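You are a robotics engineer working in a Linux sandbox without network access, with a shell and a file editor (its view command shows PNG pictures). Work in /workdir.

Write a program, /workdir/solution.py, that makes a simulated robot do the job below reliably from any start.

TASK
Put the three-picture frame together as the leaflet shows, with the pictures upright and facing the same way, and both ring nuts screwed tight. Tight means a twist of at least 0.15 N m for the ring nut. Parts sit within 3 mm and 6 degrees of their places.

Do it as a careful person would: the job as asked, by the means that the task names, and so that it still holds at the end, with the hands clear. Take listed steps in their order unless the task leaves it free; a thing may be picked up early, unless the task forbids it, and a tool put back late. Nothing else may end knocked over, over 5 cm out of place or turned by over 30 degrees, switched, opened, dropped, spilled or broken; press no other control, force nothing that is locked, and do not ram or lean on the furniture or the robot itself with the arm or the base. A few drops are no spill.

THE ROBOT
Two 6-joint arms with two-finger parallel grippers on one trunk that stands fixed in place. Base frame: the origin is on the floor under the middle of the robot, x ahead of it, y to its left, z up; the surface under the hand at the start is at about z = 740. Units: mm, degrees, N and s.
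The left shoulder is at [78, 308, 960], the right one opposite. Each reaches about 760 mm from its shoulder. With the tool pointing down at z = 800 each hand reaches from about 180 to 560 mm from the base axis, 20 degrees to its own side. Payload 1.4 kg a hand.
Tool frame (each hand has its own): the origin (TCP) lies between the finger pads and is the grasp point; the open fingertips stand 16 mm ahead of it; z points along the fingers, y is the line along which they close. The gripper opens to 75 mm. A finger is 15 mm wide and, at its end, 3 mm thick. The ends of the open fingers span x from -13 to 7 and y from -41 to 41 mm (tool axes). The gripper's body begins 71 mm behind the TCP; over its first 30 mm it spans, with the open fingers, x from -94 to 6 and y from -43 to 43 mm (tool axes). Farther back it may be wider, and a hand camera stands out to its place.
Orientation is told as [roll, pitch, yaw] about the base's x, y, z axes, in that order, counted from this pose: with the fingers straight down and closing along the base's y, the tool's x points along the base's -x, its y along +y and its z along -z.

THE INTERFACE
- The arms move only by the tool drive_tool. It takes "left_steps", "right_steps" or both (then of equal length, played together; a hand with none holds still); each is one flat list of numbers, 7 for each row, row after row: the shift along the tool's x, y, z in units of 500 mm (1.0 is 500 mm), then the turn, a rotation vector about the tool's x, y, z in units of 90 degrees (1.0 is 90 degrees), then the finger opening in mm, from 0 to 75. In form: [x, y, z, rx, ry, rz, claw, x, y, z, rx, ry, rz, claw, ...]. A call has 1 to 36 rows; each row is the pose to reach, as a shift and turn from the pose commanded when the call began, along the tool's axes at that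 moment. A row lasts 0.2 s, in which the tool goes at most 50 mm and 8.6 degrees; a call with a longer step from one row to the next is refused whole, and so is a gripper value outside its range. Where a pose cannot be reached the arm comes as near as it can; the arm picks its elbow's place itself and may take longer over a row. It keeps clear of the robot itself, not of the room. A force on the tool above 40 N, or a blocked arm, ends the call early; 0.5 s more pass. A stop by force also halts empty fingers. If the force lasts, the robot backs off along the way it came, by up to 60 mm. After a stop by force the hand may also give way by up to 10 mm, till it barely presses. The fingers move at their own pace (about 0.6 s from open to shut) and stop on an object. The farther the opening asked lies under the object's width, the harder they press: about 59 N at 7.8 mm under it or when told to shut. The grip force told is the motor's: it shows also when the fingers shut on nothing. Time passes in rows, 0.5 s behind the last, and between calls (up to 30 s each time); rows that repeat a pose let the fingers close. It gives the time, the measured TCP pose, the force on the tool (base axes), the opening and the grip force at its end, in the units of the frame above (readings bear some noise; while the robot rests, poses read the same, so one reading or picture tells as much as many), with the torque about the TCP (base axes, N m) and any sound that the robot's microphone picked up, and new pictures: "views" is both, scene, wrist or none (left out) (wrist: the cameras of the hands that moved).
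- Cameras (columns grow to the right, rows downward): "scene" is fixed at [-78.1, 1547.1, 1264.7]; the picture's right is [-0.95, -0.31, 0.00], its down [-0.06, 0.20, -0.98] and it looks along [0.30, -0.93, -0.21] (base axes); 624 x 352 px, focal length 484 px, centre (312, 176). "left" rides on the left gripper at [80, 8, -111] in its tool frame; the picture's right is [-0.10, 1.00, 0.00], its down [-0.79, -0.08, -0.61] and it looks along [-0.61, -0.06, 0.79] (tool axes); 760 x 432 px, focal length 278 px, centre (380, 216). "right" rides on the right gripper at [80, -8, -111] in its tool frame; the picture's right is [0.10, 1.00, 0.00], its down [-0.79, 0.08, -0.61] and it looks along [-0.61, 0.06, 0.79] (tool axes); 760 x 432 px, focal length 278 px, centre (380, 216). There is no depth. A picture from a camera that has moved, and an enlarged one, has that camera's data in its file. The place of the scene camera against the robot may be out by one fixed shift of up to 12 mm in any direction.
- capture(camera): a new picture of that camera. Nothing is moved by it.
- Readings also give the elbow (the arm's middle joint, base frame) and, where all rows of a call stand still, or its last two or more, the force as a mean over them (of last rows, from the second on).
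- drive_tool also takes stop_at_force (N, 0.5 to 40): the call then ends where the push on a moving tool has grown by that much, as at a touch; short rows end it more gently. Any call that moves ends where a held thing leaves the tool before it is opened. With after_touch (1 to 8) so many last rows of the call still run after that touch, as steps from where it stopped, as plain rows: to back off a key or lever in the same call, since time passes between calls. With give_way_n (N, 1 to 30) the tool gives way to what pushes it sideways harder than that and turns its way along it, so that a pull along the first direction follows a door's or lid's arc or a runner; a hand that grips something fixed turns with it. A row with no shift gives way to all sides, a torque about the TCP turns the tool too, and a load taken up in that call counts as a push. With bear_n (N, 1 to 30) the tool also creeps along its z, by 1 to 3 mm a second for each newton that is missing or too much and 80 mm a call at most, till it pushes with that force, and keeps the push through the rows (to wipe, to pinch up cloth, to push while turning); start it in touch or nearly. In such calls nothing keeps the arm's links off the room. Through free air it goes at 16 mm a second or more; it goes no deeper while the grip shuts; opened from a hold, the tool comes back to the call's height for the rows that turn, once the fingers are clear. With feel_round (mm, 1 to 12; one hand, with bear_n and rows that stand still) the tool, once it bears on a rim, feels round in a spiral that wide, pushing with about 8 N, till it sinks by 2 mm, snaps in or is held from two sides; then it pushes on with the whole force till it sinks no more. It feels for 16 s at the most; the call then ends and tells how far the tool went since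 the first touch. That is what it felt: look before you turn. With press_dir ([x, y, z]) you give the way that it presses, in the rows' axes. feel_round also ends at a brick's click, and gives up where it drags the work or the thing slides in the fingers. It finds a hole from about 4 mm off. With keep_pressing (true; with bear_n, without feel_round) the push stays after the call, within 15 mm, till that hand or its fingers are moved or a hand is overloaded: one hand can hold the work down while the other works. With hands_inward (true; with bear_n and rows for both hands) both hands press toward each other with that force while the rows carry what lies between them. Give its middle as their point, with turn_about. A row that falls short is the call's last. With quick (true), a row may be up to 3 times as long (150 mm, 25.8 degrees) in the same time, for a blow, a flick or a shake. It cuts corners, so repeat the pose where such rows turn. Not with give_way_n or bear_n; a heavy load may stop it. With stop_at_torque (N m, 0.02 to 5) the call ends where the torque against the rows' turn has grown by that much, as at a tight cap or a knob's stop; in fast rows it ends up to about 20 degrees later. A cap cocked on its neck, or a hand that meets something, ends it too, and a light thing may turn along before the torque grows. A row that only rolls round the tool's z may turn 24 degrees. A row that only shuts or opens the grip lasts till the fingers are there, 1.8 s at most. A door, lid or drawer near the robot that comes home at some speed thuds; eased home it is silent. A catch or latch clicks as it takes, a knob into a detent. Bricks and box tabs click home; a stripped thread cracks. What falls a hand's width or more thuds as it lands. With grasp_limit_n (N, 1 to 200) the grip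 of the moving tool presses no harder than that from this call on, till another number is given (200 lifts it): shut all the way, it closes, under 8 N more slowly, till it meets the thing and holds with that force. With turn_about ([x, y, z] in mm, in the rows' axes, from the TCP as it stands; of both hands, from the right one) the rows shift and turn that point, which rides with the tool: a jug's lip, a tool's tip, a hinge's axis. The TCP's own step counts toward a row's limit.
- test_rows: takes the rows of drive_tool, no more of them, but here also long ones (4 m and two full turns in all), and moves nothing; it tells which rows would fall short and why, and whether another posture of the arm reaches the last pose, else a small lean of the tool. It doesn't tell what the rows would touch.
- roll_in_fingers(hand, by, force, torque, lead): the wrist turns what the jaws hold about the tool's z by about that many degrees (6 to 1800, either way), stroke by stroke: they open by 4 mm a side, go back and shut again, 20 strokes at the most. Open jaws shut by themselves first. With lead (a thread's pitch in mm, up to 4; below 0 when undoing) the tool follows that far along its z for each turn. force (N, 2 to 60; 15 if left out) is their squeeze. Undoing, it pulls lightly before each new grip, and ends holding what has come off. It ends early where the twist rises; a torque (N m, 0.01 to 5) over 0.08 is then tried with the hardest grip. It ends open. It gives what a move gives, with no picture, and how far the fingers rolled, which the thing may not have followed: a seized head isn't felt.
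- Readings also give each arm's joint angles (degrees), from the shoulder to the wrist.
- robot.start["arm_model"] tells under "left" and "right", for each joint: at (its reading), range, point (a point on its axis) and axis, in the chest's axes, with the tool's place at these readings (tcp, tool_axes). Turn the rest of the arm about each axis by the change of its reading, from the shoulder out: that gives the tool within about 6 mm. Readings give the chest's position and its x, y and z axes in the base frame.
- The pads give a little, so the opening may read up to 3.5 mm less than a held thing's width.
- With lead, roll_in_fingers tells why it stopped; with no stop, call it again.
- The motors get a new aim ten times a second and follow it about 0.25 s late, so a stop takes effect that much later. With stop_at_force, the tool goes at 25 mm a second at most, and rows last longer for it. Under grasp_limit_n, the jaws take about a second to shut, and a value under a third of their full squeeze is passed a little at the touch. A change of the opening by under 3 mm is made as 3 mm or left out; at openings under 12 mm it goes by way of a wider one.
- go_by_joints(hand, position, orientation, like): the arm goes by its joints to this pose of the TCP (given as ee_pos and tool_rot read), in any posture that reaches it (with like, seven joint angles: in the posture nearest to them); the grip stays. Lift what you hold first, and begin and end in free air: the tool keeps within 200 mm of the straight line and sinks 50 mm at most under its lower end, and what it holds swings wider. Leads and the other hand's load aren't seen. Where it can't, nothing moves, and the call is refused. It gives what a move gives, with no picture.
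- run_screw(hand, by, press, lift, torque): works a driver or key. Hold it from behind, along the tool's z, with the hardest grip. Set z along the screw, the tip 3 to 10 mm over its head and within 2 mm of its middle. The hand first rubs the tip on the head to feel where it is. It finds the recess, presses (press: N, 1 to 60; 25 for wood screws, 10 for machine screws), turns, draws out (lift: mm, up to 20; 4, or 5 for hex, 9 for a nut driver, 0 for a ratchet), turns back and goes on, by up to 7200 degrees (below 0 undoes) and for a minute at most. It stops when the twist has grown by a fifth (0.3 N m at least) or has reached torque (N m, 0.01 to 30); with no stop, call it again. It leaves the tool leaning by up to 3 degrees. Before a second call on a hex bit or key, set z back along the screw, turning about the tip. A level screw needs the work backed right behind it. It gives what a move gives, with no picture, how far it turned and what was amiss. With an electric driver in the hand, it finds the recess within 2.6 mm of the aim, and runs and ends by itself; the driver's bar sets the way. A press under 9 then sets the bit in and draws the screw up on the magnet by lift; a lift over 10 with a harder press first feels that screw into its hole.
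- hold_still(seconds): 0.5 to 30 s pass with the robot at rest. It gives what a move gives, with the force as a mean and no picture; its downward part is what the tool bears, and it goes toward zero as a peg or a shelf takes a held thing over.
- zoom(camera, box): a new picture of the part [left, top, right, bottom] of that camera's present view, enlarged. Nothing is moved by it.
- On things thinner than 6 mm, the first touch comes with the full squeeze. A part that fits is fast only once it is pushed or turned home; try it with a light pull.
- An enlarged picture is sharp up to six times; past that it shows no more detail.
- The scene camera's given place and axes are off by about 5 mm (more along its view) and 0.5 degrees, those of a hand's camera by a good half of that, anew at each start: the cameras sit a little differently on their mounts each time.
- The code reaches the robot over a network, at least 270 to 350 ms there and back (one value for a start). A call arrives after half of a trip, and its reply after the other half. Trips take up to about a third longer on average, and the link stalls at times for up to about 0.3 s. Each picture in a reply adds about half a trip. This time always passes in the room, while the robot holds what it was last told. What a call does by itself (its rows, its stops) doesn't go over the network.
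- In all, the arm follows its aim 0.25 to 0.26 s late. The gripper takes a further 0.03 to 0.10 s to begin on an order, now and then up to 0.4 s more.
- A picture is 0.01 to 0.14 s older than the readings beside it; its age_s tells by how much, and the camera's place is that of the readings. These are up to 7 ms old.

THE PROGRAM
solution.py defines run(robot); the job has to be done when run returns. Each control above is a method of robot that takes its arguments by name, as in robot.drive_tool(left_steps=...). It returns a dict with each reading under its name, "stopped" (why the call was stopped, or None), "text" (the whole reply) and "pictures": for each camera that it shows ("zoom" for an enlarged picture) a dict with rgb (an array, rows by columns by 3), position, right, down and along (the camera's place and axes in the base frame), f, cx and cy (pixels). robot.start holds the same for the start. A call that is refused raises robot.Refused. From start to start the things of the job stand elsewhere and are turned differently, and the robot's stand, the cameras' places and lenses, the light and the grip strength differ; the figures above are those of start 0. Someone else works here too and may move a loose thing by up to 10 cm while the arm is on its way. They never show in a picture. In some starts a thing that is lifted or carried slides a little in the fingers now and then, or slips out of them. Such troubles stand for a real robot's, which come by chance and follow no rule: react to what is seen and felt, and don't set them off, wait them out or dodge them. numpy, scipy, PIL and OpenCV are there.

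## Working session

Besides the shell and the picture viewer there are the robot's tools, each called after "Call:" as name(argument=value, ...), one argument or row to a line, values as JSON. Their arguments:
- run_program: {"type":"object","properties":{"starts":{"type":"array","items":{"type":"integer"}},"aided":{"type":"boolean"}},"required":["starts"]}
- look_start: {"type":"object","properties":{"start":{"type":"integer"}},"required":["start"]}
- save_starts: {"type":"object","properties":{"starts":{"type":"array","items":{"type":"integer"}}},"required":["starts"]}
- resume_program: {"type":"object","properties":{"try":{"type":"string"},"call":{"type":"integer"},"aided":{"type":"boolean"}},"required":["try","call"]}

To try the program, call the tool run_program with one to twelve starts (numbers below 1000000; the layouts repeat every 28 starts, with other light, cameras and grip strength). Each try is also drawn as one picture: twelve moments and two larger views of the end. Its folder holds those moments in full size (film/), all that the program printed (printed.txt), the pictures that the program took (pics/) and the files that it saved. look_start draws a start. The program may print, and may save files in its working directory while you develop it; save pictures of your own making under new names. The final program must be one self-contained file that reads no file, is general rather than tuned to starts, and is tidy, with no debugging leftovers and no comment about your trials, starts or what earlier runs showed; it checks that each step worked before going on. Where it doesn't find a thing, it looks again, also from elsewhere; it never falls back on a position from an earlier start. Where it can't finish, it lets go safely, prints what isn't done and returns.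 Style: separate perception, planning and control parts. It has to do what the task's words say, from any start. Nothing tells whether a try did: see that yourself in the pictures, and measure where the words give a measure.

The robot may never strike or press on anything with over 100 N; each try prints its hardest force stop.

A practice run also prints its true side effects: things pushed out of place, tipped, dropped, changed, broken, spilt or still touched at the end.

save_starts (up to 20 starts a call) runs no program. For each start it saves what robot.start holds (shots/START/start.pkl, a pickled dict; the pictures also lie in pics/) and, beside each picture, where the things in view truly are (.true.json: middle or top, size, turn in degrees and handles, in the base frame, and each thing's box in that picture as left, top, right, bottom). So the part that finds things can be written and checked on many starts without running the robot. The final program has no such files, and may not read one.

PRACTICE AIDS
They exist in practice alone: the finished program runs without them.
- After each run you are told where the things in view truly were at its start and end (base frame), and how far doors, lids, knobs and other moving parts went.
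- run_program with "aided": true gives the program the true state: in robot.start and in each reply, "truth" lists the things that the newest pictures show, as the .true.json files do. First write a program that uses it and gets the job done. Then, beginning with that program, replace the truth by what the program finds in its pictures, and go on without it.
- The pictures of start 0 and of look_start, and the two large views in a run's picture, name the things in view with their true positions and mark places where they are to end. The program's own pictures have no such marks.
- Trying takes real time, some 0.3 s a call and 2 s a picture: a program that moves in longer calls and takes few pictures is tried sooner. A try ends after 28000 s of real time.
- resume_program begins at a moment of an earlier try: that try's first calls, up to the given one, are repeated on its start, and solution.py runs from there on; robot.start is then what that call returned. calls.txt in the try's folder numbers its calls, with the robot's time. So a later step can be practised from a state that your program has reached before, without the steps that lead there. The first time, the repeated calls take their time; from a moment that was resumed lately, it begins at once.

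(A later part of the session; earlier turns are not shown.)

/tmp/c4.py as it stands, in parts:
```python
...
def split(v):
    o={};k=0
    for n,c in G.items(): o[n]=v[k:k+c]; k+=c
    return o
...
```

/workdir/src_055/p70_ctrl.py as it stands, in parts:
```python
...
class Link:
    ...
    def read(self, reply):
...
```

```bash
cd /workdir && python3 - <<'E'
import glob,re
for f in sorted(glob.glob('src/p[0-9]*.py')):
    for i,l in enumerate(open(f).read().split('\n')):
        if len(l)>120 and not re.match(r'\s*(note\(|note_discovery\(|report\(|step_done\(|SCORE\[)', l): print(f[4:7],i+1,len(l),l)
E
```

```text
p10 181 130     return np.stack([adjoint(inv(poses[6]) @ poses[k])[:, 3 + axis] for k, axis in enumerate(JOINT_AXES)], 1) * joint_senses(side)
p10 204 126     return np.interp(z, (-56, -44, -28, -8, 16), (-94, -94, -52, -30, -7)), np.interp(z, (-56, -20, -8, 16), (25, 10, 6.5, 3))
p10 209 128     boxes = [((-94, -max(43, opening / 2 + 25), -101), (7, max(43, opening / 2 + 25), -50)), ((-82, -38, -200), (-6, 38, -101))]
p20 54 138             self._edge_maps[tint, blur] = np.array([cv2.blur(cv2.blur(cv2.dilate(m, reach), box), box) for m in self._edge_maps[tint, 0]])
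p20 114 126                 aside = radii[:, None] * (near * unit(toward) + sign * np.sqrt(1 - near ** 2) * np.cross(along, unit(toward)))
p20 239 125         score = np.where(shot.inside(middle), hits, 0.25).mean(1) - 0.004 * np.einsum("ni,ij,nj->n", steps, stiffness, steps)
p20 242 125         steps = np.r_[elite, elite[(30 * rng.random(tries) ** 2).astype(int)] + scatter * rng.choice([0.3, 1.0], (tries, 1))]
p20 258 123         other = refine(shape, search(shape, expected, shot, blockers, 1.5 * doubt, blurs), shot, blockers, doubt, expected)
p30 94 121     shape.loft([ring_of(circle(radius), z) for radius, z in ((7.2, 0), (7.95, 0.75), (7.95, 13.2), (7.2, 13.95))], BRASS)
p30 136 128             steps = [np.linspace(a + radius, b - radius, int(np.ceil((b - a - 2 * radius) / 9)) + 1) for a, b in zip(low, high)]
p30 143 145 FOOT = Kind("foot rail", foot_shape(), [((-17, -150, -20), (17, 150, 0))] + [((-2.2, y - 2.2, 0), (2.2, y + 2.2, ROD_TOP)) for y in (-ROD, ROD)])
p40 31 121             "walnut", np.r_[lattice((-34, 34), along[::3], height), lattice((-8, 0, 8), (-170, -160, 160, 170), height)])
p40 35 142     return np.r_[lattice((-165 - out, 165 + out), np.linspace(-90, 90, 6), 8), lattice(np.linspace(-140, 140, 8), (-105 - out, 105 + out), 8)]
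p40 39 122     Clue(FOOT, *rail_points(RAIL_TOP - TABLE), [shift(z=RAIL_TOP - TABLE)], 0.7, view=0.7, step=7, yaws=range(-24, 25, 3),
p40 41 122     Clue(LEAFLET, "pale", np.r_[lattice(-90, np.linspace(-195, 195, 9), 10), lattice(-71, np.linspace(-195, 195, 9), 50)],
p40 43 127          [np.eye(4)], 0.6, pieces=13, view=0.6, step=10, yaws=range(-24, 25, 4), nearest=600, level=TABLE, give=1.0, sway=1.0),
p40 44 124     Clue(HEAD, *rail_points(14), [shift(y=y) for y in range(-60, 61, 20)], 0.7, support=0.8, step=7, yaws=range(0, 180, 4)),
p40 50 121     Clue(TRAY, "pale", tray_rim(-12), "pale", tray_rim(15), [np.eye(4)], 0.65, view=0.7, step=10, yaws=range(-90, 90, 5),
p40 53 122          [turn(2, yaw) @ shift(x=-14) @ LYING for yaw in range(0, 360, 40)] + [turn(2, yaw) for yaw in range(0, 180, 45)],
p40 76 121         wood = np.median(samples[np.argsort(samples[:, :2].sum(1))][int(0.6 * len(samples)):int(0.85 * len(samples))], 0)
p40 79 122         self.colours = {"walnut": np.maximum((red - 0.04) / 0.1, np.minimum((-light - 0.12) / 0.15, (red + 0.14) / 0.06)),
p40 81 125                         "art": np.maximum(red - 0.12, -yellow - 0.42) / 0.15, "tinged": np.minimum((red + 0.08) / 0.15, 0.6),
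p40 91 126         """The likeliest place for a thing, on the table or on a rail, away from the places `taken`; None if there is none."""
p40 92 126         shot, spots = self.shot, lattice(np.arange(clue.nearest, 900, clue.step), np.arange(-650, 650, clue.step), clue.level)
p40 97 133             spots = spots[np.linalg.norm((spots - place[:3, 3])[:, :2], axis=1) > 12 + 0.5 * np.ptp(clue.inner[:, :2], axis=0).max()]
p40 108 146             scores = (inner / np.maximum(seen, 0.1) - outer / np.maximum(seen_around, 0.3)) * np.sqrt(seen) * (seen + seen_around > 2 * clue.view)
p40 117 125     tones = chroma(shot.lookup(shot.smooth, shot.project(apply(seen, lattice(-2.5, np.arange(-31, 32), np.arange(20, 67))))))
p50 14 131     DOUBT = block_diag(spread(9, 3, 4, 0.6, 0.6, 0.8), spread(0.5, 0.4, 0.5, 0.3, 1.0, 0.2), spread(0.5, 0.4, 1.0, 0.2, 0.8, 0.25),
p50 15 138                        spread(0.5, 0.4, 2.4, 0.1, 2.0, 0.1), spread(1.3, 0.4, 0.5, 1.4, 0.25, 0.1), spread(1.3, 1.8, 4.0, 0.25, 0.1, 1.7),
p50 57 135         seats = [adjoint(inv(poses[6]) @ joint @ inv(rotation)) for joint, rotation in zip(poses, joint_turns(self.side, self.joints))]
p50 187 134             error = error + np.pad(np.outer(unit(ray), unit(ray)), (0, 3)) * (2.5 * (np.linalg.norm(ray) - 280) / body.kind.size) ** 2
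p50 191 121         gain, pull = temper @ fit.information, temper @ (fit.information + np.linalg.inv(doubt)) @ offset(seen, fit.seen)
p50 203 122         return self.P.copy(), [hand.errors.copy() for hand in self.hands.values()], [thing.place for thing in self.things]
p60 10 122 # `final` grip can bring the thing to its goal. The fingers go `sink` mm lower than told, and may touch the kinds `brush`.
p60 16 125 ARM_BOXES = {1: np.array([((-45, -45, -45), (45, 45, 309))], float), 2: np.array([((-45, -45, -45), (290, 45, 105))], float),
p60 26 123     return (np.linalg.norm(np.maximum(beyond, 0), axis=0) + np.minimum(beyond.max(0), 0)).min(0).reshape(points.shape[:-1])
p60 45 137     rows = np.r_[0, np.cumsum(np.maximum(np.linalg.norm(steps[:, :3], axis=1) / length, np.linalg.norm(steps[:, 3:], axis=1) / degrees))]
p60 70 137                     gap[near] = np.minimum(gap[near], box_distance(local[:, near].T, kind.bounds) - 25 * isinstance(thing.carrier, Hand))
p60 82 121         loads = [np.c_[apply(thing.place, thing.kind.balls[:, :3]), thing.kind.balls[:, 3]] for thing in self.load(hand)]
p60 87 138         return np.minimum(self.clearance(hand.tool_at(q), self.bulk(hand), self.load(hand)), self.arm_clearance(hand, q, self.load(hand)))
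p60 95 133         gaps = [box_distance(apply(inv(theirs[k]), points), boxes) for k, boxes in ARM_BOXES.items()] + [box_distance(points, TRUNK)]
p60 104 122             way = joints_for(hand.side, pose(np.outer(np.linspace(0, height, 1 + height // 25), drawn * inward + EZ)) @ T)
p60 120 137             aside = [np.linalg.norm(poses[:, :2, 3] - poses[k, :2, 3], axis=1) + np.abs(probe - probe[k])[:, 4:].max(1) for k in (0, -1)]
p60 121 125             wanted = np.minimum(np.minimum(ends[0] + 0.3 * aside[0], ends[1] + 0.3 * aside[1]) - 2, 20) - 20 * (aside[0] < 5)
p60 142 121         lost = hidden(seen.reshape(-1, 3), [(inv(hand.mount), gripper_boxes(hand.opening), 2.0)]).reshape(len(poses), -1)
p60 190 143             return np.array([grip.cost for grip in grips]) + sum(0.5 * np.exp(-np.square(offset(tool, tools) / 20).sum(1)) for tool in shunned)
p60 216 124             after = min((self.effort(hand, trailing, grips, [nut]) + [grip.cost for grip in grips]).min() for hand in hands)
p61 8 139     by_grooves = [Grip(grip_at((0, 0, 70), turn(2, yaw), lean), 17.9, 42, (lean - 15) ** 2 / 4000 + 0.4 * (lean < 0), final=not beside_rod)
p61 10 137     by_faces = [Grip(grip_at((0, 0, 70), turn(2, yaw), lean), 20.0, 42, 0.1 + (lean - 5) ** 2 / 2500 + 0.4 * (lean < 0), final=lean >= 0)
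p61 12 135     by_flange = [Grip(grip_at((0, 0, 74), turn(2, yaw) @ shift(x=-back), lean), 17.9, 42, 0.1 + (lean - 30) ** 2 / 4000, brush=(FOOT,))
p61 19 130     return [Grip(grip_at((0, 0, z), turn(2, yaw), lean, 11) @ turn(2, spin), 20.0 if yaw % 180 else 17.9, 30, 0.0, 1.0, lean < 70)
p61 20 128             for yaw in range(0, 360, 90) for z, lean, spin in ((66, 50, 0), (66, 65, 0), (55, 80, 0), (43, 90, 0), (30, 115, 0),
p61 26 127     return ([Grip(grip_at((0, 0, 60), np.eye(4), lean, 8), 70.0, WIDEST, (lean - 25) ** 2 / 5000) for lean in range(10, 61, 5)]
p61 27 140             + [Grip(grip_at((0, 0, 60), turn(2, yaw) @ shift(x=along), lean, 8), 5.0, 30, 1.2 + (lean - 20) ** 2 / 5000 + (along / 60) ** 2)
p61 44 138     aside = (apply(LYING, point) - lowest) @ frame[:3, 0] * frame[:3, 0] * (1, 1, 0) * min(abs(lean) / 30, 1) * (0.6 if lean > 0 else 0.3)
p61 54 163         grips.append(Grip(lying_tool((0, 0, 6), frame, lean, BARREL_WIDTH, 1.5 - abs(roll) // 30 / 2), width, width + 10, cost, 0.0, skew == 0 and abs(roll) < 20))
p61 56 146             grips.append(Grip(lying_tool((0, 0, 6), frame, lean, BARREL_WIDTH, 6.5 - 0.1 * abs(roll)), width, width + 10, cost + 0.7, 1.5, False))
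p61 80 149     return Grip(grip_at((0, 0, 7), turn(2, yaw), lean, 16), BARREL_WIDTH if yaw % 180 else RING_WIDTH, 44, lean ** 2 / 8000 + 0.1 * (yaw % 180 == 0))
p70 25 129             tool = pose(reply[side + "_ee_pos"], Rotation.from_euler("xyz", reply[side + "_tool_rot"], degrees=True).as_matrix())
p70 52 152             self.link.call("go_by_joints", hand=self.side, position=tool[:3, 3].tolist(), orientation=angles.tolist(), like=np.insert(q, 2, 0).tolist())
p70 61 122             rows = np.c_[offset(self.commanded, poses) / (500, 500, 500, 90, 90, 90), np.full(len(poses), self.jaws)][:36]
p70 91 148         self.centre = np.clip(self.centre + 0.8 * short - self.CREEP_GAIN * (crept + 0.3 * self.band * np.clip(crept / 0.2, -1, 1) ** 3), -1.8, 1.8)
p70 150 129         fit.agrees = fit.support > max(0.55, 0.95 - 0.05 * fit.pieces) and step @ np.linalg.solve(doubt + shape.error, step) < 60
p80 15 129     steps = np.array([-np.linalg.solve((J * mask).T @ (J * mask) + 0.05 * np.eye(count), (J * mask).T @ miss) for mask in masks])
p80 208 126             turns, spots = np.arange(-30, 31, 10), [spot for spot in spots if np.abs(offset(spot, self.move.place)).max() > 5]
p80 210 129             self.put_down(thing, self.planner.easiest(thing, self.move.grip, places, np.abs(turns) / 15), self.move.grip.opening)
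p80 243 127             now, lower = (apply(inv(base.pose) @ hand.tool_at(q + dip * np.eye(6)[1]) @ thing.place, points) for dip in (0, 1))
p80 277 140         self.arms[thing.carrier].glide(*(base.pose @ stack(places) @ inv(thing.place)), about=apply(thing.place, about), pace=pace, learn=0)
p85 32 122         for thing in [thing for thing in self.world.things if thing.carrier is None and thing.kind not in (FOOT, HOLDER)]:
p85 40 137                         self.go(hand, joints_for(hand.side, shift(x, side * y, z) @ turn(2, side * yaw) @ turn(1, -lean) @ FINGERS_DOWN))
p85 49 134         return TABLE + 5 * any(np.all(np.abs(apply(inv(tray.pose), thing.pose[:3, 3])[:2]) < (160, 100)) for tray in self.every(TRAY))
p85 74 150         for thing in [thing for kind in (FOOT, HEAD, POST, TRAY, LEAFLET) for thing in self.every(kind) if kind is not POST or thing.carrier is None]:
p85 148 127         shot = eye.shoot(np.concatenate([apply(ground @ rest, corners_of(box)) for rest in clue.rests for box in kind.bounds]))
p85 153 137         fit, rest = max(zip(fits, clue.rests), key=lambda pair: pair[0].found * pair[0].support * pair[0].pieces / (pair[0].pieces + 10))
p90 58 154                 self.arms[hand].set_jaws(np.clip(hand.opening + 15, 40, WIDEST) if self.arms[hand].jaws < 20 else self.arms[hand].jaws, grasp_limit_n=200)
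p90 100 125             self.put_down(thing, self.planner.easiest(thing, self.move.grip, [self.home, *spots], 0), self.move.grip.opening)
p90 134 130         return next((thing for thing in self.every(kind) if thing.carrier is self.foot and abs(thing.place[1, 3] - y) < 15), None)
p90 147 127                 self.go(hand, self.planner.viewpoint(hand, foot.pose[:3, 3] - (0, 60 * side, 0), 260, (0.5, slant * side, -1)))
p90 157 124         places = [self.foot.pose @ shift(x, y, TABLE - RAIL_TOP) for x, y in ((-105, -70), (-105, 0), (-105, 70), (110, 0))]
p90 158 130         places += [tray.pose @ shift(x, y, 5) for tray in self.every(TRAY) if tray.pose[1, 3] > 0 for x, y in ((20, 5), (110, 5))]
p90 208 124                     self.go(hand, self.planner.viewpoint(hand, apply(self.foot.pose @ place, kind.middle), 240, wanted, 35))
p90 211 125                 found = self.look(hand, thing, *others) and all(np.less(self.off_goal(thing), (3, 90 if kind is NUT else 4)))
p90 237 136         post = loose[np.argmin(np.minimum(costs, 2) + [np.linalg.norm(post.pose[:3, 3] - seats[0][0, :3, 3]) / 1000 for post in loose])]
p90 249 131             return shift(dx, y + side * dy, height) @ pose(corner) @ turn(1, tilt) @ turn(0, -side * tilt) @ pose(-corner) @ facing
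p90 284 134         self.world.put(post, upright @ turn(2, 0 if post.place[0, 0] > 0 else 180), spread(0.25, 0.25, 0.1, 2.5, 2.5, 1.0), self.foot)
p90 336 142         move = self.fetch(head, head_grips(), [foot.pose @ shift(z=np.array([70, 120])) @ turn(2, yaw) for yaw in (0, 180)], self.spots(head))
p90 356 122         look = self.watch(head, shift(z=HEAD_SEAT) @ facing, [((-17, y - 25, 0), (17, y + 25, 125)) for y in (-125, 125)],
p90 384 122             if not lying or nut.carrier or self.planner.next_move(nut, grips, goals, spots, self.shunned).cost < bearable:
p90 423 137                 options.append((min(len(run) * 5, 185) - 2.5 * lean, hand, turning_grip(0, lean), run[max(0, len(run) - 37) // 2:][:37]))
p90 444 130             place, supports = shift(0, y, nut.place[2, 3] + turned * THREAD_PITCH / 360) @ turn(2, yaw_of(nut.place) + turned), {}
p90 467 126                     aim = min(yaws[np.abs(hand.joints_for(tools(yaws), loosely=True) - hand.joints).max(1).argmin()], yaw - 5)
p90 488 123             if tighten and free < start - yaws[-1]:     # the fingers would slip off the ring's edges, so they go past them
```

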